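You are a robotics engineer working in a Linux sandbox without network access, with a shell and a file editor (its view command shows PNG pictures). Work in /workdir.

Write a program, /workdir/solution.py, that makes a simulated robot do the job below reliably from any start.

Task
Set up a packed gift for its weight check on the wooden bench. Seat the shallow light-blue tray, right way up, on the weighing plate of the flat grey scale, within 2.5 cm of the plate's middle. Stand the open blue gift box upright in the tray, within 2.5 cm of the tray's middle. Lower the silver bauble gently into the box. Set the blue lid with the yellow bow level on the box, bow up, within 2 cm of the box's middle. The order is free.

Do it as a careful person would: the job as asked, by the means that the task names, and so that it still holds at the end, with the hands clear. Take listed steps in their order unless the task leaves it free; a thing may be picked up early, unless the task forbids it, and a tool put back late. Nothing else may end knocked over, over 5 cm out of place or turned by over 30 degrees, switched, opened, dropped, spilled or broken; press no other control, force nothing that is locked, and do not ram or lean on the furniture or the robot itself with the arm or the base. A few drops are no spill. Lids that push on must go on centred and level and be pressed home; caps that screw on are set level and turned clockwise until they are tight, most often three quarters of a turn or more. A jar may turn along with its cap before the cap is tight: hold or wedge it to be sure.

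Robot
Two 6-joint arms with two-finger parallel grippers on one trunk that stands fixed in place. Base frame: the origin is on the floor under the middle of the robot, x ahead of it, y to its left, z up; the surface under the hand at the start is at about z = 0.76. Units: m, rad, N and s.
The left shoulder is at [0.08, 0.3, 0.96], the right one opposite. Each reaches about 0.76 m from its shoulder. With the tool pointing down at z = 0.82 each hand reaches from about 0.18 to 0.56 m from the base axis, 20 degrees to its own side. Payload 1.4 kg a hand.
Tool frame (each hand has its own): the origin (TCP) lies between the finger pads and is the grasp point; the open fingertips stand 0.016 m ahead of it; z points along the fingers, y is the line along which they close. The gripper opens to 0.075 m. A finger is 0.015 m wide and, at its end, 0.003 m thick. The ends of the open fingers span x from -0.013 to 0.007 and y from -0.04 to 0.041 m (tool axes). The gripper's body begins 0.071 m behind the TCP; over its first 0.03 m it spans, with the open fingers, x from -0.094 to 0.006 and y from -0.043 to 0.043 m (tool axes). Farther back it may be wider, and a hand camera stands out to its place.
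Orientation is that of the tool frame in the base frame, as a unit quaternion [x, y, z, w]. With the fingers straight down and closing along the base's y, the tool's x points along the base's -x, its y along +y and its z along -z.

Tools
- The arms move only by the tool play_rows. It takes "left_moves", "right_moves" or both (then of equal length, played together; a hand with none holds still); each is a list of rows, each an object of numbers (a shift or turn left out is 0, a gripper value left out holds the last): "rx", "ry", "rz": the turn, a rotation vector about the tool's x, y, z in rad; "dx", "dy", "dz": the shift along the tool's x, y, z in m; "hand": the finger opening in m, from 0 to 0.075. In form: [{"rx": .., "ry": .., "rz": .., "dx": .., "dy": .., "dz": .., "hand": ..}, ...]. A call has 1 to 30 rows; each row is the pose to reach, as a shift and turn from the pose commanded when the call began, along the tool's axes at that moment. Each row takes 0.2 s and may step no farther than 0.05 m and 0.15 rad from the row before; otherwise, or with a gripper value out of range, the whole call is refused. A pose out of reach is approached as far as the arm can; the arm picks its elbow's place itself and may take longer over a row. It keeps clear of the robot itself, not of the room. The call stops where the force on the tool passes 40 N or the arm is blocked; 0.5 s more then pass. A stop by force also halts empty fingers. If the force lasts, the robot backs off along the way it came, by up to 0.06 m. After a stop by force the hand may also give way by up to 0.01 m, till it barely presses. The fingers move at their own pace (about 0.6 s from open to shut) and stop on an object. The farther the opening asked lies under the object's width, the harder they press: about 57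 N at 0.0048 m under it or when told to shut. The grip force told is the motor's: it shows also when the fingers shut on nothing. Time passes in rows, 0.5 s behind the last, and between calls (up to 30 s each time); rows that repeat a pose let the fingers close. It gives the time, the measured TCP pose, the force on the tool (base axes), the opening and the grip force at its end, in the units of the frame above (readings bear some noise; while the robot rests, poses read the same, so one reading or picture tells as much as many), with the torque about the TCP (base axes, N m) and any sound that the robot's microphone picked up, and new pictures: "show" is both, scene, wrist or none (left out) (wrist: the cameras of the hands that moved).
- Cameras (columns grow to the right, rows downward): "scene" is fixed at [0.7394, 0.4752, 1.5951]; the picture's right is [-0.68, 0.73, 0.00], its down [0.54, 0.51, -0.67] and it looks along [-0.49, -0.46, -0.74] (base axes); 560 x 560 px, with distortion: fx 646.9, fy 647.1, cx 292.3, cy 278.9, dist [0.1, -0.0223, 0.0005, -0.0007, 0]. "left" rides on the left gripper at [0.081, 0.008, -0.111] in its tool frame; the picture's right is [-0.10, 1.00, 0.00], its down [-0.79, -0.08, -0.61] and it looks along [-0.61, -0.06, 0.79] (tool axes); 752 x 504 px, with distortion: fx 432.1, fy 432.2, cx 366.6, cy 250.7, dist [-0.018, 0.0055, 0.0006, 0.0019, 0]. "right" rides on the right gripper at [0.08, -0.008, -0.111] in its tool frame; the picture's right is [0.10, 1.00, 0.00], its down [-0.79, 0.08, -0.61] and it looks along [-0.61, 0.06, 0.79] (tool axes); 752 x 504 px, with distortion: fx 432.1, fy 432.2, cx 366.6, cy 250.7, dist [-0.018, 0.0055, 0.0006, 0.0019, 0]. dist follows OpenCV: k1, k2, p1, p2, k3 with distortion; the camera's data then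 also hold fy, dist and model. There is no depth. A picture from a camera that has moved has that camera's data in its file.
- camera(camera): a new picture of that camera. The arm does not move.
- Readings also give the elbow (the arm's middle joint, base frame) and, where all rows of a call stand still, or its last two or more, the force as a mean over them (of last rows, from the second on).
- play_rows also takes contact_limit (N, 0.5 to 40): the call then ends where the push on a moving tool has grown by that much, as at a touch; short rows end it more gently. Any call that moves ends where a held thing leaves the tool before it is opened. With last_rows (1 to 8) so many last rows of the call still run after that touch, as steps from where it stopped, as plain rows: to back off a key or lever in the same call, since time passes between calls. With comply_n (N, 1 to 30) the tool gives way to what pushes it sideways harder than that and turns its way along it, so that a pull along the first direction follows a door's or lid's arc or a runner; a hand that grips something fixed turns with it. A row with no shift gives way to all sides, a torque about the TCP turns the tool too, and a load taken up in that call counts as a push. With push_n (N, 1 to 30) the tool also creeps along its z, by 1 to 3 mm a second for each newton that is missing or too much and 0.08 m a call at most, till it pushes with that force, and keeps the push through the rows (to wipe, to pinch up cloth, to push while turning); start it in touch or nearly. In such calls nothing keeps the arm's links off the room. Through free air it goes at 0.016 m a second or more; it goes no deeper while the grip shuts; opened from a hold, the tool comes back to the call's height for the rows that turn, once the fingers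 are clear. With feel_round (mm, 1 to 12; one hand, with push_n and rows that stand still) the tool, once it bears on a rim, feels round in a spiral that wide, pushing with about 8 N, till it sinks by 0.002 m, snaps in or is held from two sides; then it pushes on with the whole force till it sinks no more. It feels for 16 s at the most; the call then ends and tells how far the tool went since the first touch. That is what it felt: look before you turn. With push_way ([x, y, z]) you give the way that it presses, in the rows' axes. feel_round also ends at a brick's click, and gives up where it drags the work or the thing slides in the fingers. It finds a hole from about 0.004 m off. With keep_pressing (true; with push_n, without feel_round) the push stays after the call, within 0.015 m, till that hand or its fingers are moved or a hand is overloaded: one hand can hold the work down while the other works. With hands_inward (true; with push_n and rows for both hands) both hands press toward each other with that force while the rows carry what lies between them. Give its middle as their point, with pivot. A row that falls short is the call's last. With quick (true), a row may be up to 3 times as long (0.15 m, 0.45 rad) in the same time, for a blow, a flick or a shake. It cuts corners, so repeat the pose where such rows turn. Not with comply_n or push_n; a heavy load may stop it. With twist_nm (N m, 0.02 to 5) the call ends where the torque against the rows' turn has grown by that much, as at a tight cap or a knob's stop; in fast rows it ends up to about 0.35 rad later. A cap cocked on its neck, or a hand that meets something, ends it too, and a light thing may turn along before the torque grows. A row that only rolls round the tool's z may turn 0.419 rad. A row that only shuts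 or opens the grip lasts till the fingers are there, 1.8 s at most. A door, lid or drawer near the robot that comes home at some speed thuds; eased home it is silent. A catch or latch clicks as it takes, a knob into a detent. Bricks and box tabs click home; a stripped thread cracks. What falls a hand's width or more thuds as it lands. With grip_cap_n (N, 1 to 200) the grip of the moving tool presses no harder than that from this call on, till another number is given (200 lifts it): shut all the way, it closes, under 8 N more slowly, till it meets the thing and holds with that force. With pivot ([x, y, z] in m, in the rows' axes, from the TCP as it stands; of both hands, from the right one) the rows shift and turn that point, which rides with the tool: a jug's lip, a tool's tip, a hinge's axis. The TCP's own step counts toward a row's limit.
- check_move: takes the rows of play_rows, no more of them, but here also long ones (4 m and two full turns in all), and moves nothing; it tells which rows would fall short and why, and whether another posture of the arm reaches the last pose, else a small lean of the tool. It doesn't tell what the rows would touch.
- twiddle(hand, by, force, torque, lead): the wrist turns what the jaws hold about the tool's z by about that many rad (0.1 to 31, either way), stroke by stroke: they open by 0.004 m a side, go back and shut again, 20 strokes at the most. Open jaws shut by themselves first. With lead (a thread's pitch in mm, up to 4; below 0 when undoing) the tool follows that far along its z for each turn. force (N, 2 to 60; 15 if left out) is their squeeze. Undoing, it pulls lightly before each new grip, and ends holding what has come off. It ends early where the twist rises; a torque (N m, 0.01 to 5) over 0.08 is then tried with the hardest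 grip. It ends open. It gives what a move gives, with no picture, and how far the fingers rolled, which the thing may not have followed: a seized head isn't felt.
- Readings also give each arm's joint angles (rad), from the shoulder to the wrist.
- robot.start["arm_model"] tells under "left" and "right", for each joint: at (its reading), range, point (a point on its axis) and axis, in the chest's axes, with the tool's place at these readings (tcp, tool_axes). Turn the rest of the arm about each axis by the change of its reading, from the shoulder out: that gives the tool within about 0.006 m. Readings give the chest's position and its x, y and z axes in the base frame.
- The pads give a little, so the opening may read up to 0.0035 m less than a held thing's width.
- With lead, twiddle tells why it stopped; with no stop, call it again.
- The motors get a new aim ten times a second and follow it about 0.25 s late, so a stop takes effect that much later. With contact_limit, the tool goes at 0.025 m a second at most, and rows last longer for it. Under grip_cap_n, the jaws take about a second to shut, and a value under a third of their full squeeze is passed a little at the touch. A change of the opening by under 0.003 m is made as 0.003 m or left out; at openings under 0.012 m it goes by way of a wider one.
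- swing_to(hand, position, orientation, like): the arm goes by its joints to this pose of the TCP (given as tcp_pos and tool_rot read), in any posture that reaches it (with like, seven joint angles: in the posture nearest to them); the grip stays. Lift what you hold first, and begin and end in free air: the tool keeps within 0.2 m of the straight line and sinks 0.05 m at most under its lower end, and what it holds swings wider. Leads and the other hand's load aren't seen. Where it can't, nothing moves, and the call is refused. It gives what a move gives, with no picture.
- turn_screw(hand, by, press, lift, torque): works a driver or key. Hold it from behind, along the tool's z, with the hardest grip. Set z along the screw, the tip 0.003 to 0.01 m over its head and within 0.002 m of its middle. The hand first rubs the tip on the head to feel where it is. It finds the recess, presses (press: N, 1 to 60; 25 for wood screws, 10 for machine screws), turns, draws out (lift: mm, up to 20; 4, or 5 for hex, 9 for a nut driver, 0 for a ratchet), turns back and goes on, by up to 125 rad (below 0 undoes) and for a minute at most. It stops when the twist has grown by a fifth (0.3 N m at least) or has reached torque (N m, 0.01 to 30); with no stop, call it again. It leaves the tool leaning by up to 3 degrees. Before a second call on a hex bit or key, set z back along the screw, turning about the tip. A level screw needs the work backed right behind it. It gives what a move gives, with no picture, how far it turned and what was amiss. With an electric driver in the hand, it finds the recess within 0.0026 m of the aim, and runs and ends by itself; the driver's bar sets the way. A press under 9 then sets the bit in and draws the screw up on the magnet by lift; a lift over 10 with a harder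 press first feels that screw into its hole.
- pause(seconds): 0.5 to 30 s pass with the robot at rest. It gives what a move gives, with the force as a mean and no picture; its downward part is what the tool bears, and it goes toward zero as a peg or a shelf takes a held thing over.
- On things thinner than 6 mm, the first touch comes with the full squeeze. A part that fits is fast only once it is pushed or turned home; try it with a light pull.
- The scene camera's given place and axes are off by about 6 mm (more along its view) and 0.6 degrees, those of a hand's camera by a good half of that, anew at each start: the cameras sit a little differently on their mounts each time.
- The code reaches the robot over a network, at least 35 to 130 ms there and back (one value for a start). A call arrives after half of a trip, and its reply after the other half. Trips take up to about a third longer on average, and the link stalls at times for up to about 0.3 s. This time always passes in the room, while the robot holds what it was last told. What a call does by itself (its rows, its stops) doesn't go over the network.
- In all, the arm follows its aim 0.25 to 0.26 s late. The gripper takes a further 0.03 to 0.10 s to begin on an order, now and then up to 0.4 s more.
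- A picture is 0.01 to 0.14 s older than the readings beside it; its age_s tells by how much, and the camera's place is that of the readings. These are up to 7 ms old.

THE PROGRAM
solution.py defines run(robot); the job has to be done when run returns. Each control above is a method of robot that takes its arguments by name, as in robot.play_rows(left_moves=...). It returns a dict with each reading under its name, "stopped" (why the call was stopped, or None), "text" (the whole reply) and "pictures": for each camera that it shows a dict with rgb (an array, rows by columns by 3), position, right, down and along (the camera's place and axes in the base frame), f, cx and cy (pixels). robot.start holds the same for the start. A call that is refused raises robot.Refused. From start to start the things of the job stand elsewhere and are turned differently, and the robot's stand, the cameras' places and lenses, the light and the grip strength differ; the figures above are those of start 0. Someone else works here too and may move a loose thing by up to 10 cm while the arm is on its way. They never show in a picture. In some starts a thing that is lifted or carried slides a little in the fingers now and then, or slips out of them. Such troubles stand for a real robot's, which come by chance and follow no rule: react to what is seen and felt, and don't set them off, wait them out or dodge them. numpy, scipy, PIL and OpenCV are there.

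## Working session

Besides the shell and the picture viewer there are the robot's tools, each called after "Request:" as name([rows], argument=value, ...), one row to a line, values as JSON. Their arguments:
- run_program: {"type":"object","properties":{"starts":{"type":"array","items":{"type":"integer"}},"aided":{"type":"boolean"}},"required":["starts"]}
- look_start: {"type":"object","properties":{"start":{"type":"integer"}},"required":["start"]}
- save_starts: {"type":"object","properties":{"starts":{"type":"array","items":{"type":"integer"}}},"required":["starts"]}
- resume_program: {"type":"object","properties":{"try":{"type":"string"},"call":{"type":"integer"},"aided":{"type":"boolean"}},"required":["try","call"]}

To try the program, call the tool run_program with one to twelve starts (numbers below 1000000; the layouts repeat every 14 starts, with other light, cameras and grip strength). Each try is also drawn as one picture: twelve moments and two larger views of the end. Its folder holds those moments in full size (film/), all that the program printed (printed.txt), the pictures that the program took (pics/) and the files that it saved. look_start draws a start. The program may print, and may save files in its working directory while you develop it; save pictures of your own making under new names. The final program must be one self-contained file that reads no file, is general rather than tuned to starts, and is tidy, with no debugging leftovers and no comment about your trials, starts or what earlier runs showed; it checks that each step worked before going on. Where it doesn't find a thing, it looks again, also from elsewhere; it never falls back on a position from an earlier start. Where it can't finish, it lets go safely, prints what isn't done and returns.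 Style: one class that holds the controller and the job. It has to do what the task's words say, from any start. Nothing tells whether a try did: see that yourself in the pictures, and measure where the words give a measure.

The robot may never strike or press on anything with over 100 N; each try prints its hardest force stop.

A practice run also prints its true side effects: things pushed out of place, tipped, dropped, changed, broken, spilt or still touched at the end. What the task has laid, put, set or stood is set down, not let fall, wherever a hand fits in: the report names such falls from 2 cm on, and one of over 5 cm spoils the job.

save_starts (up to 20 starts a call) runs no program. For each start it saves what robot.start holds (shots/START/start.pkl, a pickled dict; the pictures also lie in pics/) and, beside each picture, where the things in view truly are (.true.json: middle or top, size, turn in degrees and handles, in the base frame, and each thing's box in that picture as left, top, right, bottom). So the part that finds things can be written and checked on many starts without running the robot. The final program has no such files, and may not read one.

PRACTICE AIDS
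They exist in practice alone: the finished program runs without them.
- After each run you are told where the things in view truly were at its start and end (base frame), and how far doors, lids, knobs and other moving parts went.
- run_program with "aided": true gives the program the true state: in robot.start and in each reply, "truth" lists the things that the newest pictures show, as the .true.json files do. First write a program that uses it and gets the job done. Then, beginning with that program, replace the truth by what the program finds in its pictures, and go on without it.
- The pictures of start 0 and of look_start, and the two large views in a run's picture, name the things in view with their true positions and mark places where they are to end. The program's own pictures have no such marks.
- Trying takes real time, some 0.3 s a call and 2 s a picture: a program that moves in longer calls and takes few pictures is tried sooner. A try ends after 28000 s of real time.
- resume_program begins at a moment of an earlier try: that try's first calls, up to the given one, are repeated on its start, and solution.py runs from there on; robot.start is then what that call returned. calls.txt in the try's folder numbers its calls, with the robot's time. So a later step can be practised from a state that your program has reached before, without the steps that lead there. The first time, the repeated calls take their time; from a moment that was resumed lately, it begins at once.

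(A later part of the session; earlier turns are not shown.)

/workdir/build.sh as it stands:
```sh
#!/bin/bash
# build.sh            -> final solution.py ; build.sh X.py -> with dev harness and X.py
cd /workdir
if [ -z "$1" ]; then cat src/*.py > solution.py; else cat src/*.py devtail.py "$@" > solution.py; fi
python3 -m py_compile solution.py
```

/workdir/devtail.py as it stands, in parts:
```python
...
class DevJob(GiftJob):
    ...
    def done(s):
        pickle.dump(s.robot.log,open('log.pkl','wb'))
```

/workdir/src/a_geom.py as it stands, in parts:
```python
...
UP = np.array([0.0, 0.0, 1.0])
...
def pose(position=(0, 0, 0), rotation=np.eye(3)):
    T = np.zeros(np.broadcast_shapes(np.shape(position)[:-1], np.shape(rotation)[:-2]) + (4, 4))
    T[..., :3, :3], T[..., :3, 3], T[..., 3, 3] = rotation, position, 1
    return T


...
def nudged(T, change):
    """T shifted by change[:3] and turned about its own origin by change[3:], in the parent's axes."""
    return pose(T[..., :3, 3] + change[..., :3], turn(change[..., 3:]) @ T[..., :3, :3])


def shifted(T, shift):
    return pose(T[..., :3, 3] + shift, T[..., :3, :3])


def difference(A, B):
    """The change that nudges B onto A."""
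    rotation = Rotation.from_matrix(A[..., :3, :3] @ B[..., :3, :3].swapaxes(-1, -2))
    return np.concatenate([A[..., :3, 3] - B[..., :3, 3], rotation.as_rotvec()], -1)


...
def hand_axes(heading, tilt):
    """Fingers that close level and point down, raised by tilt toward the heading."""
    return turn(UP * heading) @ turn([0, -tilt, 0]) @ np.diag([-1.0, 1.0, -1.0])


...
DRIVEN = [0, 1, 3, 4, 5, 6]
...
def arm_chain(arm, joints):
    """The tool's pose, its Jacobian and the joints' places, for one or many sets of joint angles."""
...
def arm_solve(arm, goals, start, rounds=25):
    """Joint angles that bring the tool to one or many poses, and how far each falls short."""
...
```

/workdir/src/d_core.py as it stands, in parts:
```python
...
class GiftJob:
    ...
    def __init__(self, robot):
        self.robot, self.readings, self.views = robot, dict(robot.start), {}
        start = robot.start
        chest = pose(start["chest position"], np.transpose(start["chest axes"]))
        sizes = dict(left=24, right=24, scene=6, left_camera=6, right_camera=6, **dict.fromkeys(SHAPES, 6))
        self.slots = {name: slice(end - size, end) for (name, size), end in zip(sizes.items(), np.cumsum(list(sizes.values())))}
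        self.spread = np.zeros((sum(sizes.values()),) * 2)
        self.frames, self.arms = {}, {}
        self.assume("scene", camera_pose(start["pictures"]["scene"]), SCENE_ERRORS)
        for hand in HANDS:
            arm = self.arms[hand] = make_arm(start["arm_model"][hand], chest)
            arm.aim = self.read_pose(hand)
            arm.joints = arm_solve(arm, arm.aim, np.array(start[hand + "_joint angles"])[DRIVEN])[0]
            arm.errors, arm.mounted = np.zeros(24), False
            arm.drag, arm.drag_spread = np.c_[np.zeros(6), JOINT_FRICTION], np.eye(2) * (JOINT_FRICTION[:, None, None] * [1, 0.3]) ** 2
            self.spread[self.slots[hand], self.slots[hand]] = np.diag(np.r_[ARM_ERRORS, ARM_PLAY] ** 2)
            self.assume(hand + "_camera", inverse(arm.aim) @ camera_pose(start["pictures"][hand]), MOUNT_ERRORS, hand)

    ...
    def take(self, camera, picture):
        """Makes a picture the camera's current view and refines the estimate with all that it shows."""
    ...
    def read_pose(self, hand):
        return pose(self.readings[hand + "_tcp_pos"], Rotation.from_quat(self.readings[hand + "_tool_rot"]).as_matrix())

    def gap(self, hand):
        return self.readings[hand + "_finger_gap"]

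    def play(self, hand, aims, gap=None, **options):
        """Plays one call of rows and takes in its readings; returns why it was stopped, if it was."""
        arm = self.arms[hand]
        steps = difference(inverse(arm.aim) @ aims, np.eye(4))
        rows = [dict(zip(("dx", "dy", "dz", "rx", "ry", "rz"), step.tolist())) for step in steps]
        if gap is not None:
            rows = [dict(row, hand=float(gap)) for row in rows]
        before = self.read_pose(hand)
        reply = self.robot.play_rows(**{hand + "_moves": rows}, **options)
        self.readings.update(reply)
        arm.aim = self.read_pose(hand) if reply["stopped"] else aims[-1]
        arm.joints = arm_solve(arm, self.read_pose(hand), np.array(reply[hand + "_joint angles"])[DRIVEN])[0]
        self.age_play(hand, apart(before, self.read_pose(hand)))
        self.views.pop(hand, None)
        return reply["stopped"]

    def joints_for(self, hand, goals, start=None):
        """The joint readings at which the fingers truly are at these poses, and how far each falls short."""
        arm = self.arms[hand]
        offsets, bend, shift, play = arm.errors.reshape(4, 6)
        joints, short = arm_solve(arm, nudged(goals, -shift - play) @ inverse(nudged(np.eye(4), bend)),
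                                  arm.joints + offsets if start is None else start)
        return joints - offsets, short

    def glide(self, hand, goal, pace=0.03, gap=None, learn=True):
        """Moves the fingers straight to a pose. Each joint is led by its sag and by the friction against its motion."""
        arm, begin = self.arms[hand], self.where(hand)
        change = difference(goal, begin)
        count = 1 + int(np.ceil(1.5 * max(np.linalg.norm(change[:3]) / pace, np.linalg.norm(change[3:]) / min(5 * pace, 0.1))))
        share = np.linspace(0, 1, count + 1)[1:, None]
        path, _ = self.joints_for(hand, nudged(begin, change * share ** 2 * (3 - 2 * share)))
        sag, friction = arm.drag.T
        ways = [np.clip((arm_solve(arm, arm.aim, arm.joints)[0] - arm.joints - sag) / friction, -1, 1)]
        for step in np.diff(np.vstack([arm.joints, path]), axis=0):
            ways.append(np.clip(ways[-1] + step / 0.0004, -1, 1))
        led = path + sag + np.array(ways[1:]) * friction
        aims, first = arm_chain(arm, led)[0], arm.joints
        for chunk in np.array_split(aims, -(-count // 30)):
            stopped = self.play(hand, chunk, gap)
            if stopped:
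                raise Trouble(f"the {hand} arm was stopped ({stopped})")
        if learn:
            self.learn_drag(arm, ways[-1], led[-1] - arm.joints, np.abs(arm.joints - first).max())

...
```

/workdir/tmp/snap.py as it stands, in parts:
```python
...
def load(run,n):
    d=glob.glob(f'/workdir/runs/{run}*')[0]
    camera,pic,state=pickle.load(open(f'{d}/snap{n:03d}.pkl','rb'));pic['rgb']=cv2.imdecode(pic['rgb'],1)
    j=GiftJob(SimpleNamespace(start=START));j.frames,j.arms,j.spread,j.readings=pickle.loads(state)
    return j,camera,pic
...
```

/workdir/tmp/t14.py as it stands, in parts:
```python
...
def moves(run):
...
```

```bash
cd /workdir; cat > tmp/t15.py <<'E'
__name__='x';exec(open('/workdir/tmp/t14.py').read())
log=pickle.load(open('runs/007_start7/log.pkl','rb'))
print(log[131][2]['text']);print(log[132][2]['text'][-400:]);print(log[133][2].keys())
M=moves('007');np.set_printoptions(precision=1,formatter={'float':lambda x:'%6.1f'%x})
for m in M['left']:
    if 25<=m.n<=51 or 127<=m.n<=142:
        o=log[m.n-1][2];qr=np.array(o['left_joint angles'])[DRIVEN]
        print(m.n,'ik-read',(m.q-qr)*1000,'cmd-read',(m.qc[-1]-qr)*1000,'elbow %.2f'%m.q[2],o['time_s'],o['left_tcp_pos'])
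E
python3 tmp/t15.py
```

```text
time_s: 169.2
left_tcp_pos: [0.6249, 0.0271, 0.9806]
left_tool_rot: [0.064, 0.895, 0.032, 0.441]
left_force: [-3.4, 3.1, -0.5]
left_wrist_torque: [0.01, -0.03, -0.07]
left_finger_gap: 0.0137
left_grip_force: 15.2
left_joint angles: [0.546, 0.962, 0.0, 0.632, 0.71, 1.997, 0.211]
left_elbow: [0.2619, 0.177, 1.1108]
right_tcp_pos: [0.2759, -0.2693, 0.9803]
right_tool_rot: [-0.15, 0.983, -0.001, 0.104]
right_force: [-0.8, 0.4, -1.6]
right_wrist_torque: [-0.01, -0.04, -0.03]
right_finger_gap: 0.0745
right_grip_force: 0.1
right_joint angles: [0.173, -0.234, 0.0, 2.014, 1.154, 1.578, -0.133]
right_elbow: [0.0191, -0.3068, 1.2171]
left joints allow a turn about the tool's z of: [2.269, -1.745]
chest position: [0.0002, -0.0001, 0.96]
chest axes: [[1.0, 0.0, 0.0], [0.0, 1.0, 0.0], [0.0, 0.0, 1.0]]
4]
right_force: [-1.3, -0.3, -0.8]
right_wrist_torque: [-0.02, -0.06, -0.05]
right_finger_gap: 0.0745
right_grip_force: 0.0
right_joint angles: [0.173, -0.234, 0.0, 2.014, 1.154, 1.578, -0.133]
right_elbow: [0.0191, -0.3068, 1.2171]
left joints allow a turn about the tool's z of: [2.269, -1.745]
chest position: [0.0002, -0.0001, 0.96]
chest axes: [[1.0, 0.0, 0.0], [0.0, 1.0, 0.0], [0.0, 0.0, 1.0]]
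dict_keys(['stopped', 'text', 'taken', 'truth'])
25 ik-read [  -1.3   -0.7    0.2    0.1   -1.6   -2.1] cmd-read [  -0.4   -7.3   -7.0    0.1    2.8    0.8] elbow 2.39 32.7 [0.3514, 0.3182, 0.8471]
26 ik-read [  -0.8   -0.7    0.6    0.4    0.0    0.6] cmd-read [   5.5    6.1   -4.9    2.4    9.3    3.4] elbow 2.11 35.6 [0.3529, 0.1146, 0.8463]
27 ik-read [  -0.4    0.3   -1.8    1.7   -0.4    0.2] cmd-read [  -4.1   10.6   17.1   -0.9  -10.0   -5.9] elbow 0.73 38.8 [0.5926, 0.1103, 0.8561]
28 ik-read [  -0.9   -2.5    4.7   -2.4   -0.8    0.9] cmd-read [  -3.9   13.9   -6.9    7.2   -6.6    2.5] elbow 0.89 40.2 [0.5832, 0.1144, 0.8051]
31 ik-read [  -1.0    0.9   -2.4    3.5   -0.7    0.6] cmd-read [  -0.5    8.2    0.9  -11.1    3.8   -4.2] elbow 0.86 42.3 [0.587, 0.1128, 0.8013]
32 ik-read [   0.8   -0.3    0.5   -0.0    2.1   -0.6] cmd-read [  -1.3  -11.1   12.4  -10.7   -0.4    5.2] elbow 0.87 43.2 [0.5896, 0.1128, 0.8016]
33 ik-read [  -0.3    2.2   -4.6    3.4    0.4   -0.5] cmd-read [   1.6  -10.6    1.6   -0.8    5.4    3.1] elbow 0.88 44.2 [0.588, 0.1116, 0.799]
34 ik-read [   0.3   -0.7    3.6   -1.6   -0.4   -0.7] cmd-read [  -1.6  -13.4   -3.5    2.5    3.6   -5.2] elbow 0.88 45.2 [0.5874, 0.1142, 0.7986]
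37 ik-read [  -0.3   -1.8    3.6   -2.4    0.4   -0.9] cmd-read [   0.7  -16.0   -0.4   -1.9   -3.8    5.7] elbow 0.88 47.3 [0.5872, 0.1117, 0.8002]
38 ik-read [  -0.2   -1.7    3.6   -1.7    0.1    0.5] cmd-read [  -1.6  -17.1    2.9   -4.1    5.2    6.8] elbow 0.88 48.3 [0.5894, 0.1134, 0.8005]
39 ik-read [   0.0   -1.2    2.0   -2.4   -1.4   -1.4] cmd-read [   2.3  -15.3    2.8   -0.7    5.7    3.9] elbow 0.88 49.3 [0.5872, 0.1126, 0.8005]
40 ik-read [  -1.1    0.7   -0.5    0.8   -1.1    1.2] cmd-read [  -0.2   -6.6   -1.2   -6.3    2.0   -5.3] elbow 0.87 50.2 [0.5887, 0.1136, 0.8009]
43 ik-read [  -0.5   -0.2   -0.0   -0.6   -0.1    1.0] cmd-read [   0.1  -16.2   10.7  -10.9   -3.7   -5.5] elbow 0.87 52.3 [0.5878, 0.1113, 0.8014]
44 ik-read [  -0.6   -0.8    1.7   -1.6   -1.4   -2.2] cmd-read [  -1.8  -12.2   -0.7    1.7    4.6   -6.9] elbow 0.89 53.2 [0.589, 0.1139, 0.8006]
45 ik-read [  -0.9    0.8   -0.8    1.2   -0.3   -0.3] cmd-read [   2.1    6.7   -3.6    2.2    4.9    4.1] elbow 0.87 54.2 [0.5885, 0.1132, 0.8024]
46 ik-read [  -0.5   -1.3    0.8    0.6   -0.1   -0.0] cmd-read [   0.5    6.9    2.9   -1.7   -4.0   -0.7] elbow 0.88 55.1 [0.5883, 0.1118, 0.8022]
47 ik-read [  -0.3    2.8   -5.2    5.5   -0.5   -0.6] cmd-read [  -0.8    7.2   18.1  -15.9    4.8    5.1] elbow 0.88 56.7 [0.5898, 0.1135, 0.794]
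50 ik-read [   0.0   -2.1    3.2   -3.7   -1.2   -1.6] cmd-read [   0.2    7.2   14.1  -13.0    4.8    5.1] elbow 0.89 59.1 [0.5901, 0.1137, 0.7936]
51 ik-read [   0.4    0.2    0.3   -1.7   -2.3    0.8] cmd-read [   6.9  -21.5    3.3    0.4    8.2    6.6] elbow 0.93 61.3 [0.5703, 0.116, 0.8537]
127 ik-read [  -0.0   -0.6    1.6   -1.5    0.5    0.1] cmd-read [   1.4  -23.8    0.1   -2.8   -0.3    3.9] elbow 1.01 161.7 [0.6905, 0.1699, 0.8396]
130 ik-read [  -0.8   -2.4    5.9   -1.9   -2.5   -1.7] cmd-read [   1.4   -8.7    4.0    9.8   -0.3    3.9] elbow 0.56 165.2 [0.6923, 0.1696, 0.959]
131 ik-read [   0.5    0.3    1.0   -0.9   -1.5   -2.1] cmd-read [   4.4  -18.2  -19.9    7.0    3.6    1.6] elbow 1.31 166.8 [0.6176, 0.1725, 0.9538]
132 ik-read [   0.2   -1.3   -0.6    1.3   -1.0    0.6] cmd-read [   1.9   12.7    4.4    1.0    3.5    7.4] elbow 0.63 169.2 [0.6249, 0.0271, 0.9806]
133 ik-read [   0.7    0.1   -0.3    1.4    1.9    1.0] cmd-read [  -2.0   10.7  -11.1    7.2    0.4    3.4] elbow 0.70 170.4 [0.6229, 0.0292, 0.9504]
139 ik-read [  -0.5   -1.9    3.4   -1.6    0.2    0.4] cmd-read [  -2.3   12.2   11.5  -14.4    7.9    4.8] elbow 1.07 180.3 [0.6258, 0.032, 0.8641]
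140 ik-read [  -0.5   -0.0   -1.1    2.2    0.9    1.2] cmd-read [   0.8   10.4   11.4  -14.4    9.1    6.2] elbow 1.07 181.3 [0.6244, 0.0304, 0.858]
141 ik-read [   0.3   -1.2    2.0   -0.8   -1.8    0.7] cmd-read [  -0.6   -8.5    2.5   -5.2    9.5    6.6] elbow 1.09 182.2 [0.6246, 0.0321, 0.8561]
142 ik-read [   0.3   -0.3   -0.5    1.5    1.8    2.5] cmd-read [   1.0  -10.7   -3.1   -2.7    7.6    7.4] elbow 1.08 183.2 [0.6238, 0.031, 0.8567]
```

```bash
cd /workdir; python3 - <<'E'
s=open('src/d_core.py').read()
s=s.replace('''            arm.joints = arm_solve(arm, arm.aim, np.array(start[hand + "_joint angles"])[DRIVEN])[0]
''','''            arm.joints = self.read_joints(hand)
''')
s=s.replace('''        arm.joints = arm_solve(arm, self.read_pose(hand), np.array(reply[hand + "_joint angles"])[DRIVEN])[0]
''','''        arm.joints = self.read_joints(hand)
''')
s=s.replace('''    def gap(self, hand):''','''    def read_joints(self, hand):
        """The joint angles, sharpened by the readings of the tool's pose."""
        joints = np.array(self.readings[hand + "_joint angles"])[DRIVEN]
        T, jacobian, _ = arm_chain(self.arms[hand], joints)
        weight = np.repeat([8.0, 1.0], 3)
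        return joints + np.linalg.lstsq(np.vstack([jacobian * weight[:, None], np.eye(6)]),
                                        np.r_[difference(self.read_pose(hand), T) * weight, np.zeros(6)], rcond=None)[0]

    def gap(self, hand):''')
a=s.index('        change = difference(goal, begin)');b=s.index('        led = path')
s=s[:a]+'''        change = difference(goal, begin)
        turning = np.abs(self.joints_for(hand, goal)[0] - arm.joints).max()
        count = 4 + int(2 * max(np.linalg.norm(change[:3]) / pace, np.linalg.norm(change[3:]) / 0.1, turning / min(5 * pace, 0.12)))
        share = np.linspace(0, 1, count + 1)[[0, *range(count + 1)], None]
        path, _ = self.joints_for(hand, nudged(begin, change * share ** 2 * (6 - 8 * share + 3 * share ** 2)))
        sag, friction = arm.drag.T
        ways = [np.clip((arm_solve(arm, arm.aim, arm.joints)[0] - arm.joints - sag) / friction, -1, 1)]
        for step in np.diff(path[1:], axis=0):
            ways.append(np.clip(ways[-1] + step / 0.0004, -1, 1))
        ways = [ways[0], (ways[0] + ways[3]) / 2, ways[3], ways[3], ways[3]] + ways[3:]
'''+s[b:]
s=s.replace("-(-count // 30)","-(-len(aims) // 30)")
open('src/d_core.py','w').write(s)
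E
sed -n '/def glide/,/def learn/p' src/d_core.py
cat > exp2.py <<'E'

def run(robot):
    j=DevJob(robot);rng=np.random.default_rng(1)
    try:
        j.take('scene',robot.start['pictures']['scene'])
        h='right'
        j.glide(h,pose((0.3,-0.27,0.98),hand_axes(0,0.3)),gap=0.0)
        for p,t in (((0.35,-0.1,0.9),30),((0.6,-0.03,0.93),48),((0.65,0.0,0.93),55),((0.5,-0.05,0.9),37)):
            T=pose(p,hand_axes(0,np.radians(t)))
            j.glide(h,shifted(T,UP*0.03));j.glide(h,T,0.012)
            for k in range(4):j.glide(h,T,0.012)
            for k in range(4):
                j.glide(h,shifted(T,np.r_[rng.normal(size=2)*0.003,0.012]),0.012);j.glide(h,T,0.005)
            for k in range(5):
                j.glide(h,shifted(T,rng.normal(size=3)*0.003),0.012)
    except Trouble as e:j.p('TROUBLE',e)
    finally:j.done()
E
./build.sh exp2.py
```

```text
    def glide(self, hand, goal, pace=0.03, gap=None, learn=True):
        """Moves the fingers straight to a pose. Each joint is led by its sag and by the friction against its motion."""
        arm, begin = self.arms[hand], self.where(hand)
        change = difference(goal, begin)
        turning = np.abs(self.joints_for(hand, goal)[0] - arm.joints).max()
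        count = 4 + int(2 * max(np.linalg.norm(change[:3]) / pace, np.linalg.norm(change[3:]) / 0.1, turning / min(5 * pace, 0.12)))
        share = np.linspace(0, 1, count + 1)[[0, *range(count + 1)], None]
        path, _ = self.joints_for(hand, nudged(begin, change * share ** 2 * (6 - 8 * share + 3 * share ** 2)))
        sag, friction = arm.drag.T
        ways = [np.clip((arm_solve(arm, arm.aim, arm.joints)[0] - arm.joints - sag) / friction, -1, 1)]
        for step in np.diff(path[1:], axis=0):
            ways.append(np.clip(ways[-1] + step / 0.0004, -1, 1))
        ways = [ways[0], (ways[0] + ways[3]) / 2, ways[3], ways[3], ways[3]] + ways[3:]
        led = path + sag + np.array(ways[1:]) * friction
        aims, first = arm_chain(arm, led)[0], arm.joints
        for chunk in np.array_split(aims, -(-len(aims) // 30)):
            stopped = self.play(hand, chunk, gap)
            if stopped:
                raise Trouble(f"the {hand} arm was stopped ({stopped})")
        if learn:
            self.learn_drag(arm, ways[-1], led[-1] - arm.joints, np.abs(arm.joints - first).max())

    @staticmethod
    def learn_drag(arm, ways, lag, travel):
```

```bash
cd /workdir; python3 - <<'E'
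s=open('src/d_core.py').read()
a=s.index('        for step in np.diff(path[1:]');b=s.index('        aims, first')
s=s[:a]+'''        for step in np.diff(path, axis=0):
            ways.append(np.clip(ways[-1] + step / 0.0004, -1, 1))
        ways = np.array([(ways[0] + ways[3]) / 2] + ways[3:] + 2 * ways[-1:])
        led = path + sag + ways * friction
'''+s[b:]
open('src/d_core.py','w').write(s)
E
./build.sh exp2.py
```

```text
(no output)
```

Request:
run_program(starts=[7,12], aided=true)

```text
start 7: the program ran to its end; ended at 186 s after 77 calls; force stops 0; side effects: none; picture: runs/008_start7/film.png
truly, at the start (base frame, m): weighing tray middle [0.363, 0.233, 0.766], turned -90.0 degrees; parcel scale pan top [0.608, 0.03, 0.778], turned -90.0 degrees; gift box middle [0.537, -0.223, 0.808], turned -7.0 degrees; weighing tray floor top [0.363, 0.233, 0.762], turned -90.0 degrees; round bauble middle [0.696, 0.167, 0.797], turned 9.0 degrees; gift box top [0.537, -0.223, 0.764], turned -7.0 degrees; box lid middle [0.351, 0.03, 0.786], turned -21.0 degrees; stock card middle [0.575, -0.4, 0.76], turned -87.0 degrees; tall glitter penguin middle [0.632, 0.401, 0.942], turned -98.0 degrees; ink pad middle [0.7, -0.33, 0.768], turned -90.0 degrees; parcel scale tare button middle [0.504, -0.025, 0.779], slid to -0.0 (shut 0.0, open 0.002); parcel scale middle [0.59, 0.03, 0.769], turned -90.0 degrees
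truly, at the end (base frame, m): weighing tray middle [0.363, 0.233, 0.766], turned -90.0 degrees; parcel scale pan top [0.608, 0.03, 0.778], turned -90.0 degrees; gift box middle [0.537, -0.223, 0.808], turned -7.0 degrees; weighing tray floor top [0.363, 0.233, 0.762], turned -90.0 degrees; round bauble middle [0.696, 0.167, 0.797], turned 9.0 degrees; gift box top [0.537, -0.223, 0.764], turned -7.0 degrees; box lid middle [0.351, 0.03, 0.786], turned -21.0 degrees; parcel scale tare button middle [0.504, -0.025, 0.779], slid to -0.0 (shut 0.0, open 0.002); parcel scale middle [0.59, 0.03, 0.769], turned -90.0 degrees; tall glitter penguin middle [0.632, 0.401, 0.942], turned -98.0 degrees; ink pad middle [0.7, -0.33, 0.768], turned -90.0 degrees; stock card middle [0.575, -0.4, 0.76], turned -87.0 degrees; turntable switch middle [0.819, -0.33, 0.788], turned to 9.0 degrees (shut 9.0, open -9.0)
truly, parts that move: parcel scale tare button slides from 0 (shut) to 2 (open) mm: -0 at the start, -0 to -0 on the way, -0 at the end; turntable plate turns from 0 (shut) to 360 (open) degrees: -0 at the start, -0 to -0 on the way, -0 at the end; turntable switch turns from 9 (shut) to -9 (open) degrees: 9 at the start, 9 to 9 on the way, 9 at the end

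start 12: the program ran to its end; ended at 191 s after 77 calls; force stops 0; side effects: none; picture: runs/008_start12/film.png
truly, at the start (base frame, m): weighing tray middle [0.308, 0.21, 0.766], turned -90.0 degrees; parcel scale pan top [0.558, -0.02, 0.778], turned -90.0 degrees; gift box middle [0.468, -0.207, 0.808], turned 95.0 degrees; weighing tray floor top [0.308, 0.21, 0.762], turned -90.0 degrees; round bauble middle [0.612, 0.155, 0.797], turned -23.0 degrees; gift box top [0.468, -0.207, 0.764], turned 95.0 degrees; box lid middle [0.293, -0.1, 0.786], turned -85.0 degrees; stock card middle [0.525, -0.45, 0.76], turned -87.0 degrees; parcel scale tare button middle [0.454, -0.075, 0.779], slid to -0.0 (shut 0.0, open 0.002); ink pad middle [0.65, -0.38, 0.768], turned -90.0 degrees; tall glitter penguin middle [0.582, 0.351, 0.942], turned -98.0 degrees; parcel scale middle [0.54, -0.02, 0.769], turned -90.0 degrees
truly, at the end (base frame, m): weighing tray middle [0.308, 0.21, 0.766], turned -90.0 degrees; parcel scale pan top [0.558, -0.02, 0.778], turned -90.0 degrees; gift box middle [0.468, -0.207, 0.808], turned 95.0 degrees; weighing tray floor top [0.308, 0.21, 0.762], turned -90.0 degrees; round bauble middle [0.612, 0.155, 0.797], turned -23.0 degrees; gift box top [0.468, -0.207, 0.764], turned 95.0 degrees; box lid middle [0.293, -0.1, 0.786], turned -85.0 degrees; parcel scale tare button middle [0.454, -0.075, 0.779], slid to -0.0 (shut 0.0, open 0.002); parcel scale middle [0.54, -0.02, 0.769], turned -90.0 degrees; tall glitter penguin middle [0.582, 0.351, 0.942], turned -98.0 degrees; print key middle [0.863, -0.11, 0.849], slid to -0.0 (shut 0.0, open 0.002); ink pad middle [0.65, -0.38, 0.768], turned -90.0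 degrees; stock card middle [0.525, -0.45, 0.76], turned -87.0 degrees; ticket printer middle [0.91, -0.08, 0.804], turned -90.0 degrees; turntable switch middle [0.769, -0.38, 0.788], turned to 9.0 degrees (shut 9.0, open -9.0)
truly, parts that move: parcel scale tare button slides from 0 (shut) to 2 (open) mm: -0 at the start, -0 to -0 on the way, -0 at the end; print key slides from 0 (shut) to 2 (open) mm: -0 at the start, -0 to -0 on the way, -0 at the end; turntable switch turns from 9 (shut) to -9 (open) degrees: 9 at the start, 9 to 9 on the way, 9 at the end
```

```bash
cd /workdir; sed -i 's/q=arm_solve(arm,T,np.array(o\[h+._joint angles.\])\[DRIVEN\])\[0\]/q=GiftJob.read_joints(SimpleNamespace(readings=o,arms=arms,read_pose=lambda h:T),h)/' tmp/t14.py
cat > tmp/t16.py <<'E'
__name__='x';exec(open('/workdir/tmp/t14.py').read())
np.set_printoptions(precision=1,formatter={'float':lambda x:'%5.1f'%x})
run=sys.argv[1];M=moves(run);L={int(l.split()[0][1:]):l for l in open(glob.glob(f'runs/{run}*')[0]+'/dev.txt') if 'glide' in l}
for m in M['right']:
    if m.n in L and int(sys.argv[2])<=m.n<=int(sys.argv[3]):
        l=L[m.n];e=np.array(l.split('err [')[1].split(']')[0].split(),float)
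        print('%2d %3s'%(m.n,l.split()[3]),'err',e[:3],'dq',np.clip((m.q-m.q0)*1000,-99,99).round().astype(int).tolist(),'\tlag',(m.qc[-1]-m.q)*1000)
E
python3 tmp/t16.py 008_start7 1 60; python3 tmp/t16.py 008_start12 38 58
```

```text
 1 144 err [ -2.2  -0.9  -1.0] dq [99, -99, 99, 19, 33, 99] 	lag [  5.6  -9.0   4.2   3.7   4.6   7.9]
 2 187 err [  0.9   1.8   0.3] dq [99, 99, -57, -99, 99, 99] 	lag [  4.7  10.7  -9.8  -8.1   7.7   9.4]
 3  30 err [  0.3  -0.9  -2.2] dq [-2, 30, 99, -99, 8, 11] 	lag [ -2.3  10.6  -2.7   3.8   2.6   0.1]
 4   3 err [ -1.3   0.0  -1.5] dq [4, 3, -9, 14, -6, -17] 	lag [  2.4   1.8 -14.8  12.8  -5.7  -0.4]
 5   2 err [  2.0   0.3   2.5] dq [-4, -7, -5, -4, 4, 4] 	lag [ -1.5  -8.3 -10.6   3.6   0.8   5.4]
 6   3 err [ -2.3   0.1  -1.0] dq [5, 5, 3, 10, -5, 3] 	lag [ -0.2   9.4   0.1   4.9  -4.1   5.0]
 7   3 err [ -1.2  -1.2  -0.5] dq [-4, -3, 2, -2, 2, 2] 	lag [ -2.0  -8.3  -1.1  -6.0   2.9   2.8]
 8  13 err [  0.8   0.9   0.8] dq [5, -6, -46, 42, 0, 1] 	lag [  1.7  -8.0 -10.8   8.4   4.8   4.1]
 9  13 err [  1.4   0.4   0.9] dq [-5, 5, 45, -53, 2, -2] 	lag [ -0.8  11.9   0.4   3.4   3.2  -2.1]
10  12 err [ -1.6   0.2  -1.4] dq [-8, -19, -23, 51, -8, -13] 	lag [ -3.6  -8.7 -13.3   9.5  -2.2  -1.3]
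11  11 err [  0.3  -0.4   0.7] dq [8, 25, 14, -35, 7, 10] 	lag [  1.4   6.6   7.6  -9.3   3.9   5.5]
12  12 err [  1.1  -0.3   0.1] dq [-4, -9, -35, 33, -1, 0] 	lag [  0.0 -10.3  -9.0   8.5  -3.4   4.7]
13  13 err [ -0.3  -0.3   0.2] dq [4, 5, 43, -40, -1, 4] 	lag [  3.6   8.5   5.4  -6.8   1.6   2.9]
14  12 err [ -0.0   0.2  -1.7] dq [7, -8, -34, 48, 1, 4] 	lag [  4.5 -16.4  -6.2   4.3   7.2   4.4]
15  11 err [ -0.2  -0.6   0.3] dq [-5, 7, 37, -51, 7, -5] 	lag [ -1.1   5.9   4.9  -7.0   0.4  -2.3]
16   2 err [ -0.5   0.4   0.2] dq [2, 3, -3, -4, -2, 1] 	lag [ -4.1   9.1 -12.3   3.2  -9.3  -4.0]
17   4 err [  0.6   1.7   1.2] dq [-9, -7, 8, -12, -7, -7] 	lag [ -5.4  -6.7  -0.8   3.0  -8.4  -6.2]
18   5 err [  1.0  -1.1   0.5] dq [8, 6, -11, 21, 2, 5] 	lag [  5.3   9.7  -9.4   7.8   4.2   7.6]
19   3 err [  0.5   0.0  -0.6] dq [-5, -4, 14, -11, 4, -2] 	lag [ -1.8 -12.7   4.5  -2.0  -1.9  -3.4]
20   6 err [ -1.9   0.1  -0.5] dq [4, -7, -13, 20, -6, -3] 	lag [  0.7  -8.2 -14.2   8.5  -2.4   0.4]
21 270 err [  0.1   0.6   4.4] dq [-99, 99, -99, 99, 78, -99] 	lag [ -3.8  12.8  -4.0   2.5   4.3  -4.3]
22  34 err [ -1.3  -0.7 -11.2] dq [-1, 9, 99, -99, 0, -2] 	lag [ -4.0   0.8  -5.6   2.2  -4.6  -5.8]
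23  11 err [  0.2  -0.5   3.6] dq [-2, -15, -22, 18, -4, -7] 	lag [ -2.5 -13.4  -9.8   3.5  -1.3  -0.5]
24   4 err [ -0.3   1.1   0.5] dq [3, 2, 9, -10, 2, 6] 	lag [  0.1   5.6  -0.9  -1.6   6.9   4.3]
25   1 err [  0.8  -0.4   1.8] dq [-3, 0, -3, 2, 0, -2] 	lag [ -2.1   6.9 -10.8   7.3   7.9  -1.9]
26   2 err [ -1.9  -0.0  -2.4] dq [3, 1, 8, 3, 1, 3] 	lag [ -0.1   6.7  -5.9   4.7   7.2   0.9]
27  17 err [  1.0   1.1   1.1] dq [-17, -6, -43, 33, -9, -8] 	lag [ -4.6 -16.5  -5.2   3.2  -4.1  -9.8]
28  15 err [  1.2  -2.4   0.2] dq [12, 5, 40, -39, 10, 2] 	lag [  3.7   5.1   0.8  -2.2   3.7   2.1]
29  14 err [  1.2   0.1  -0.3] dq [8, -23, -5, 29, 1, 4] 	lag [  3.5 -18.7   2.9   7.4   4.6   4.6]
30  13 err [ -1.7  -0.5   4.2] dq [-3, 13, 6, -20, -3, 0] 	lag [ -1.6  13.5  -3.1  -7.7  -4.0  -2.6]
31   8 err [  1.3   1.8   4.5] dq [3, 3, -47, 32, 1, 0] 	lag [  1.8  14.4 -10.9  10.8   5.7   5.0]
32  17 err [ -0.3  -0.8  -1.0] dq [-4, 7, 48, -40, 0, 0] 	lag [ -1.4  14.8  -6.1   1.8   0.7  -0.4]
33  15 err [  0.6  -0.7   2.1] dq [8, 23, -99, 75, 1, 4] 	lag [  5.5  16.8 -12.2   8.0  11.1   8.4]
34  15 err [ -1.1   0.6  -6.1] dq [-3, -8, 88, -65, 8, 1] 	lag [ -3.2 -17.3   4.4  -8.6  -7.1  -4.5]
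35  13 err [ -0.5   0.9  -2.1] dq [-1, -30, 17, 2, -11, -6] 	lag [ -3.6 -18.8   3.6   2.0  -2.3  -1.8]
36   8 err [  1.1   1.0   6.1] dq [-1, 23, -33, -8, 2, 3] 	lag [ -3.3  11.7  -6.2  -3.0   7.3   4.5]
37  10 err [  0.5  -0.1  -3.0] dq [5, -23, 62, -21, 9, 4] 	lag [  0.8 -16.4   0.9   2.3   3.0   3.6]
38   4 err [ -1.9  -0.5  -3.4] dq [-5, -5, 9, 3, -8, -9] 	lag [ -4.6 -16.3  -5.2   8.1  -4.7  -0.4]
39   5 err [ -0.4   1.0   5.8] dq [2, 1, -33, 17, 0, 7] 	lag [ -0.9  12.1  -4.6  -0.8   5.7   4.3]
40  66 err [ -2.1  -4.6 -10.0] dq [8, 99, -99, 99, 57, -47] 	lag [  2.6  -0.4 -44.9   7.6   1.3  -2.4]
41  21 err [  2.4   2.7   5.6] dq [3, -54, 99, -99, -10, 8] 	lag [  2.9 -12.1  -6.6  -2.6  -0.5  -0.0]
42   7 err [  0.2   0.7   8.2] dq [2, -24, 37, -12, 9, -4] 	lag [  1.6   1.6 -10.8   0.2   5.7  -7.5]
43   8 err [ -0.4  -1.1  -3.3] dq [-2, 9, 17, -7, -2, -5] 	lag [ -1.6  23.4 -34.4  17.4  -2.5  -2.8]
44   4 err [ -0.6   0.4  -1.9] dq [2, 12, -30, 20, 0, 3] 	lag [  1.5  13.8  -7.4   4.0  -1.6   4.0]
45   2 err [ -0.1  -0.2  -4.8] dq [-1, 1, 8, -7, 1, 2] 	lag [ -2.6 -15.4   4.2  -5.4  -0.9   2.7]
46  17 err [  0.4   0.0   2.5] dq [-3, 11, -92, 69, -6, -4] 	lag [ -1.6   8.5   5.4  -1.6   0.5  -3.1]
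47  15 err [ -1.0  -1.2  -4.7] dq [4, -28, 99, -89, 10, 1] 	lag [  2.1  -6.2 -17.3   6.6   3.9   5.6]
48  17 err [ -7.5  -2.4 -15.5] dq [3, 73, -99, 99, -10, 7] 	lag [  0.9  37.8 -138.1  39.5   2.2  -0.3]
49   8 err [ 12.1   4.9  59.3] dq [-4, -72, 4, -99, 16, -5] 	lag [ -2.6  -0.5 -19.0 -11.2  -1.4  -1.9]
50  51 err [  3.4   4.6  10.2] dq [-3, 22, 41, 30, -24, -4] 	lag [ -3.7  27.8 -41.2  20.8   1.1  -0.9]
51  23 err [  1.8   1.6   3.1] dq [4, -11, 86, -50, 15, 8] 	lag [  0.0  -0.5 -24.9   9.6   4.7   2.4]
52  10 err [  1.2   0.6   7.7] dq [-5, 34, -99, 88, -4, -8] 	lag [ -4.7  37.9 -51.0  32.7  -4.8  -2.2]
53  20 err [  0.6   0.6   4.9] dq [4, -28, 99, -61, 1, 11] 	lag [ -0.1   3.8   0.7  -2.4   4.0  -1.7]
54   5 err [ -0.7   0.4 -11.6] dq [-7, 17, 11, -10, -8, -12] 	lag [ -5.0  12.8 -10.4   5.7  -1.3  -6.7]
55   8 err [ -1.5  -0.7  -6.3] dq [3, -38, 68, -28, 9, 1] 	lag [ -1.8 -18.4   3.1 -11.3   1.0   0.7]
56   7 err [  2.4   0.0   1.6] dq [3, 15, -37, -6, -2, 0] 	lag [  0.6   6.0 -12.9  13.9   4.1   5.8]
57   6 err [ -0.4  -2.1  -1.2] dq [2, -40, 73, -16, 1, 4] 	lag [  3.1  -8.9 -15.0   5.7   6.7   7.8]
58   6 err [  0.6   0.4   8.2] dq [2, 42, -95, 35, 4, 7] 	lag [  2.1  21.5 -20.0  12.8   3.7   3.0]
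59 164 err [  0.1  -0.1  -3.2] dq [25, -99, 99, 73, -99, 99] 	lag [  2.2 -16.1   6.5   0.0  -5.3   0.5]
60  27 err [  0.7   1.2   0.6] dq [1, 7, 99, -99, -2, -5] 	lag [  1.2   8.0   4.5  -2.8  -4.5  -3.9]
38   4 err [  0.1   0.5  -1.1] dq [-4, -8, 9, -4, 0, -3] 	lag [ -5.6 -23.3  15.7 -14.3  -5.9  -8.0]
39   2 err [ -0.4   0.8   1.9] dq [1, 0, -11, 6, -6, 0] 	lag [ -1.3   6.5  -2.6   0.9  -0.4  -1.8]
40  68 err [  0.0  -3.2   6.4] dq [8, 99, -99, 99, 56, -46] 	lag [  3.6 -13.9  24.3 -17.2   5.2  -5.7]
41  37 err [ -1.2  -1.0  -6.2] dq [5, -81, 99, -99, 6, 3] 	lag [  2.4  -2.1 -13.2   4.8  -0.1   5.9]
42   6 err [  0.5  -0.7   2.6] dq [-2, 20, -71, 46, -2, 6] 	lag [ -1.5  -2.5   8.8  -8.0 -10.5   1.5]
43   3 err [ -0.1   1.4   2.0] dq [2, -9, 21, -16, -8, -3] 	lag [  2.2 -27.9  28.5 -23.2  -5.4  -9.7]
44   3 err [  0.3  -1.3  -0.5] dq [-2, -7, 23, -14, 5, -4] 	lag [  0.0 -22.8  14.1 -14.6   0.1  -6.8]
45   1 err [  0.9   3.3   8.1] dq [3, -2, -19, 2, -8, 1] 	lag [  2.5   5.8  12.7  -0.5   0.7   4.2]
46   7 err [ -0.5   0.6  -2.4] dq [-3, 11, -37, 44, 3, -1] 	lag [ -2.2  17.9 -28.1  23.0   2.4   0.9]
47  10 err [ -1.6   0.1  -3.8] dq [3, -3, 52, -37, 3, 2] 	lag [  1.3 -11.1 -11.3   1.7   3.2   4.4]
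48  16 err [ -1.5  -1.0  -2.7] dq [1, 99, -99, 99, 4, 5] 	lag [  1.7  -7.7 -21.1   3.3   2.1  -0.4]
49  10 err [ -4.3  -3.0 -20.1] dq [-4, -59, 99, -93, -7, -3] 	lag [ -1.2  -6.3  22.2 -14.2   0.6  -1.9]
50  33 err [  2.0   1.9   3.2] dq [-1, -31, -34, -13, 3, -7] 	lag [ -3.1 -12.0   5.8  -0.1   3.8  -3.4]
51  16 err [  3.5   1.8   3.6] dq [3, 44, -49, 19, 3, 6] 	lag [  1.9  41.6 -82.7  43.4   5.6   6.7]
52   9 err [ -1.5  -1.2 -17.0] dq [-4, 73, -99, 98, -2, -1] 	lag [ -3.1 -10.1 -27.3   2.5  -5.5  -6.1]
53   7 err [ -4.3  -2.1 -15.2] dq [4, -99, 99, -99, -2, 9] 	lag [  1.6  -5.2  21.0 -14.4   4.9  -0.8]
54  20 err [  3.3   3.0  13.1] dq [-7, 9, -99, 16, -7, -16] 	lag [ -3.7 -15.7  40.5 -25.6   0.1  -7.8]
55  18 err [  7.6   5.3   1.4] dq [3, 63, -73, 26, 8, 2] 	lag [ -0.6  29.6 -65.6  38.1   3.9   4.1]
56   8 err [  2.9   0.1  -9.4] dq [3, -18, 69, -20, 2, 3] 	lag [  1.6 -30.9  29.4 -20.9   4.2   6.9]
57  13 err [  0.8  -2.1  -2.5] dq [1, -99, 99, -85, 1, 4] 	lag [  4.8 -34.2  37.3 -34.0   5.4   7.3]
58   5 err [  3.6   3.4   6.3] dq [4, 21, -36, -27, 1, 2] 	lag [  2.8   1.8   9.7  -7.4   4.2   5.3]
```

```bash
cd /workdir; cat > tmp/t17.py <<'E'
__name__='x';exec(open('/workdir/tmp/t14.py').read())
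np.set_printoptions(precision=2,formatter={'float':lambda x:'%5.2f'%x})
run=sys.argv[1];M=moves(run)['right'];d=glob.glob(f'runs/{run}*')[0];log=pickle.load(open(d+'/log.pkl','rb'))
arm=pickle.loads(pickle.load(open(d+'/snap000scene.pkl','rb'))[2])[1]['right']
A=[];B=[]
for m in M:
    o=log[m.n-1][2];T,J,_=arm_chain(arm,m.q);tq=J.T@np.r_[o['right_force'],o['right_wrist_torque']];A.append(m.qc[-1]-m.q);B.append(tq)
    if 20<m.n<58:print(m.n,'dq',np.clip((m.q-m.q0)*1000,-99,99).round().astype(int).tolist()[1:4],'\tlag',(A[-1]*1000).round().astype(int).tolist()[1:4],'\ttq',tq,'el %.2f'%m.q[2])
A=np.array(A);B=np.array(B)
for j in range(6):
    k=np.r_[:39,59:len(A)];c=np.polyfit(A[k,j],B[k,j],1);print(j,c,np.corrcoef(A[k,j],B[k,j])[0,1])
E
python3 tmp/t17.py 008_start7
```

```text
21 dq [99, -99, 99] 	lag [13, -4, 3] 	tq [-0.70  1.20  2.17  1.84  0.26 -0.14] el 0.85
22 dq [9, 99, -99] 	lag [1, -6, 2] 	tq [-0.45  0.00  0.11  0.10  0.11  0.01] el 1.00
23 dq [-15, -22, 18] 	lag [-13, -10, 3] 	tq [ 0.13  1.12  0.64  0.14 -0.11  0.04] el 0.98
24 dq [2, 9, -10] 	lag [6, -1, -2] 	tq [-0.06 -0.55 -0.41 -0.15  0.02 -0.05] el 0.99
25 dq [0, -3, 2] 	lag [7, -11, 7] 	tq [-0.43  1.07  1.68  1.22  0.19 -0.10] el 0.99
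26 dq [1, 8, 3] 	lag [7, -6, 5] 	tq [-0.11 -0.30 -0.04  0.10  0.04 -0.06] el 1.00
27 dq [-6, -43, 33] 	lag [-16, -5, 3] 	tq [ 0.16  0.70  0.59  0.26 -0.06  0.03] el 0.95
28 dq [5, 40, -39] 	lag [5, 1, -2] 	tq [ 0.43 -0.84 -1.19 -0.81 -0.18  0.02] el 0.99
29 dq [-23, -5, 29] 	lag [-19, 3, 7] 	tq [ 0.17 -0.08 -1.24 -1.26 -0.19  0.08] el 0.99
30 dq [13, 6, -20] 	lag [13, -3, -8] 	tq [ 0.06 -0.09  0.86  0.96  0.09 -0.11] el 0.99
31 dq [3, -47, 32] 	lag [14, -11, 11] 	tq [-0.76  0.97  2.13  1.78  0.32 -0.21] el 0.95
32 dq [7, 48, -40] 	lag [15, -6, 2] 	tq [-0.11 -0.55  0.07  0.33  0.12 -0.06] el 1.00
33 dq [23, -99, 75] 	lag [17, -12, 8] 	tq [-0.91  0.96  2.13  1.85  0.35 -0.24] el 0.90
34 dq [-8, 88, -65] 	lag [-17, 4, -9] 	tq [ 0.90 -0.41 -1.79 -1.64 -0.41  0.24] el 0.98
35 dq [-30, 17, 2] 	lag [-19, 4, 2] 	tq [ 0.81  0.35 -0.63 -0.83 -0.36  0.16] el 1.00
36 dq [23, -33, -8] 	lag [12, -6, -3] 	tq [-0.72  1.74  3.66  3.02  0.39 -0.33] el 0.97
37 dq [-23, 62, -21] 	lag [-16, 1, 2] 	tq [ 0.61 -0.76 -1.76 -1.45 -0.27  0.20] el 1.03
38 dq [-5, 9, 3] 	lag [-16, -5, 8] 	tq [-0.06  0.75 -0.26 -0.61 -0.09  0.10] el 1.04
39 dq [1, -33, 17] 	lag [12, -5, -1] 	tq [-0.53  0.71  1.75  1.46  0.20 -0.19] el 1.00
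40 dq [99, -99, 99] 	lag [0, -45, 8] 	tq [-0.29  1.68  1.56  1.32  0.12 -0.13] el 0.33
41 dq [-54, 99, -99] 	lag [-12, -7, -3] 	tq [ 0.04  0.05  0.06  0.06  0.03 -0.00] el 0.51
42 dq [-24, 37, -12] 	lag [2, -11, 0] 	tq [-0.71  1.64  2.14  1.91  0.27 -0.18] el 0.55
43 dq [9, 17, -7] 	lag [23, -34, 17] 	tq [-0.73  1.37  2.10  1.98  0.40 -0.20] el 0.56
44 dq [12, -30, 20] 	lag [14, -7, 4] 	tq [-0.17  0.85  1.54  1.59  0.27 -0.14] el 0.53
45 dq [1, 8, -7] 	lag [-15, 4, -5] 	tq [ 1.16 -0.72 -2.30 -2.69 -0.75  0.28] el 0.54
46 dq [11, -92, 69] 	lag [9, 5, -2] 	tq [-0.06 -0.38 -0.46 -0.43  0.00  0.08] el 0.45
47 dq [-28, 99, -89] 	lag [-6, -17, 7] 	tq [ 0.51 -0.06 -1.24 -1.60 -0.43  0.15] el 0.58
48 dq [73, -99, 99] 	lag [38, -138, 39] 	tq [-2.17  5.79  6.98  6.78  1.11 -0.68] el 0.40
49 dq [-72, 4, -99] 	lag [-1, -19, -11] 	tq [-1.23  3.19  4.06  4.02  0.80 -0.45] el 0.41
50 dq [22, 41, 30] 	lag [28, -41, 21] 	tq [ 0.12  0.96  1.68  1.86  0.24 -0.15] el 0.45
51 dq [-11, 86, -50] 	lag [0, -25, 10] 	tq [ 0.03 -0.52 -0.76 -0.72 -0.09  0.07] el 0.53
52 dq [34, -99, 88] 	lag [38, -51, 33] 	tq [ 0.15  0.62  1.42  1.79  0.23 -0.16] el 0.41
53 dq [-28, 99, -61] 	lag [4, 1, -2] 	tq [ 0.14 -1.39 -1.27 -0.89 -0.08  0.03] el 0.51
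54 dq [17, 11, -10] 	lag [13, -10, 6] 	tq [ 1.01 -1.14 -1.80 -1.78 -0.47  0.21] el 0.52
55 dq [-38, 68, -28] 	lag [-18, 3, -11] 	tq [ 0.21  1.17  0.66  0.19 -0.16  0.02] el 0.59
56 dq [15, -37, -6] 	lag [6, -13, 14] 	tq [-0.12 -0.31 -0.72 -0.79 -0.09  0.08] el 0.55
57 dq [-40, 73, -16] 	lag [-9, -15, 6] 	tq [ 0.27 -0.55 -1.66 -1.78 -0.39  0.16] el 0.63
0 [-48.85 -0.07] -0.35701486849489533
1 [-7.46  0.14] -0.12935539512616667
2 [-111.79 -0.21] -0.6874164552449924
3 [22.88  0.11] 0.1612111765265504
4 [13.86  0.00] 0.3881275471379163
5 [-10.97 -0.01] -0.4054005879962969
```

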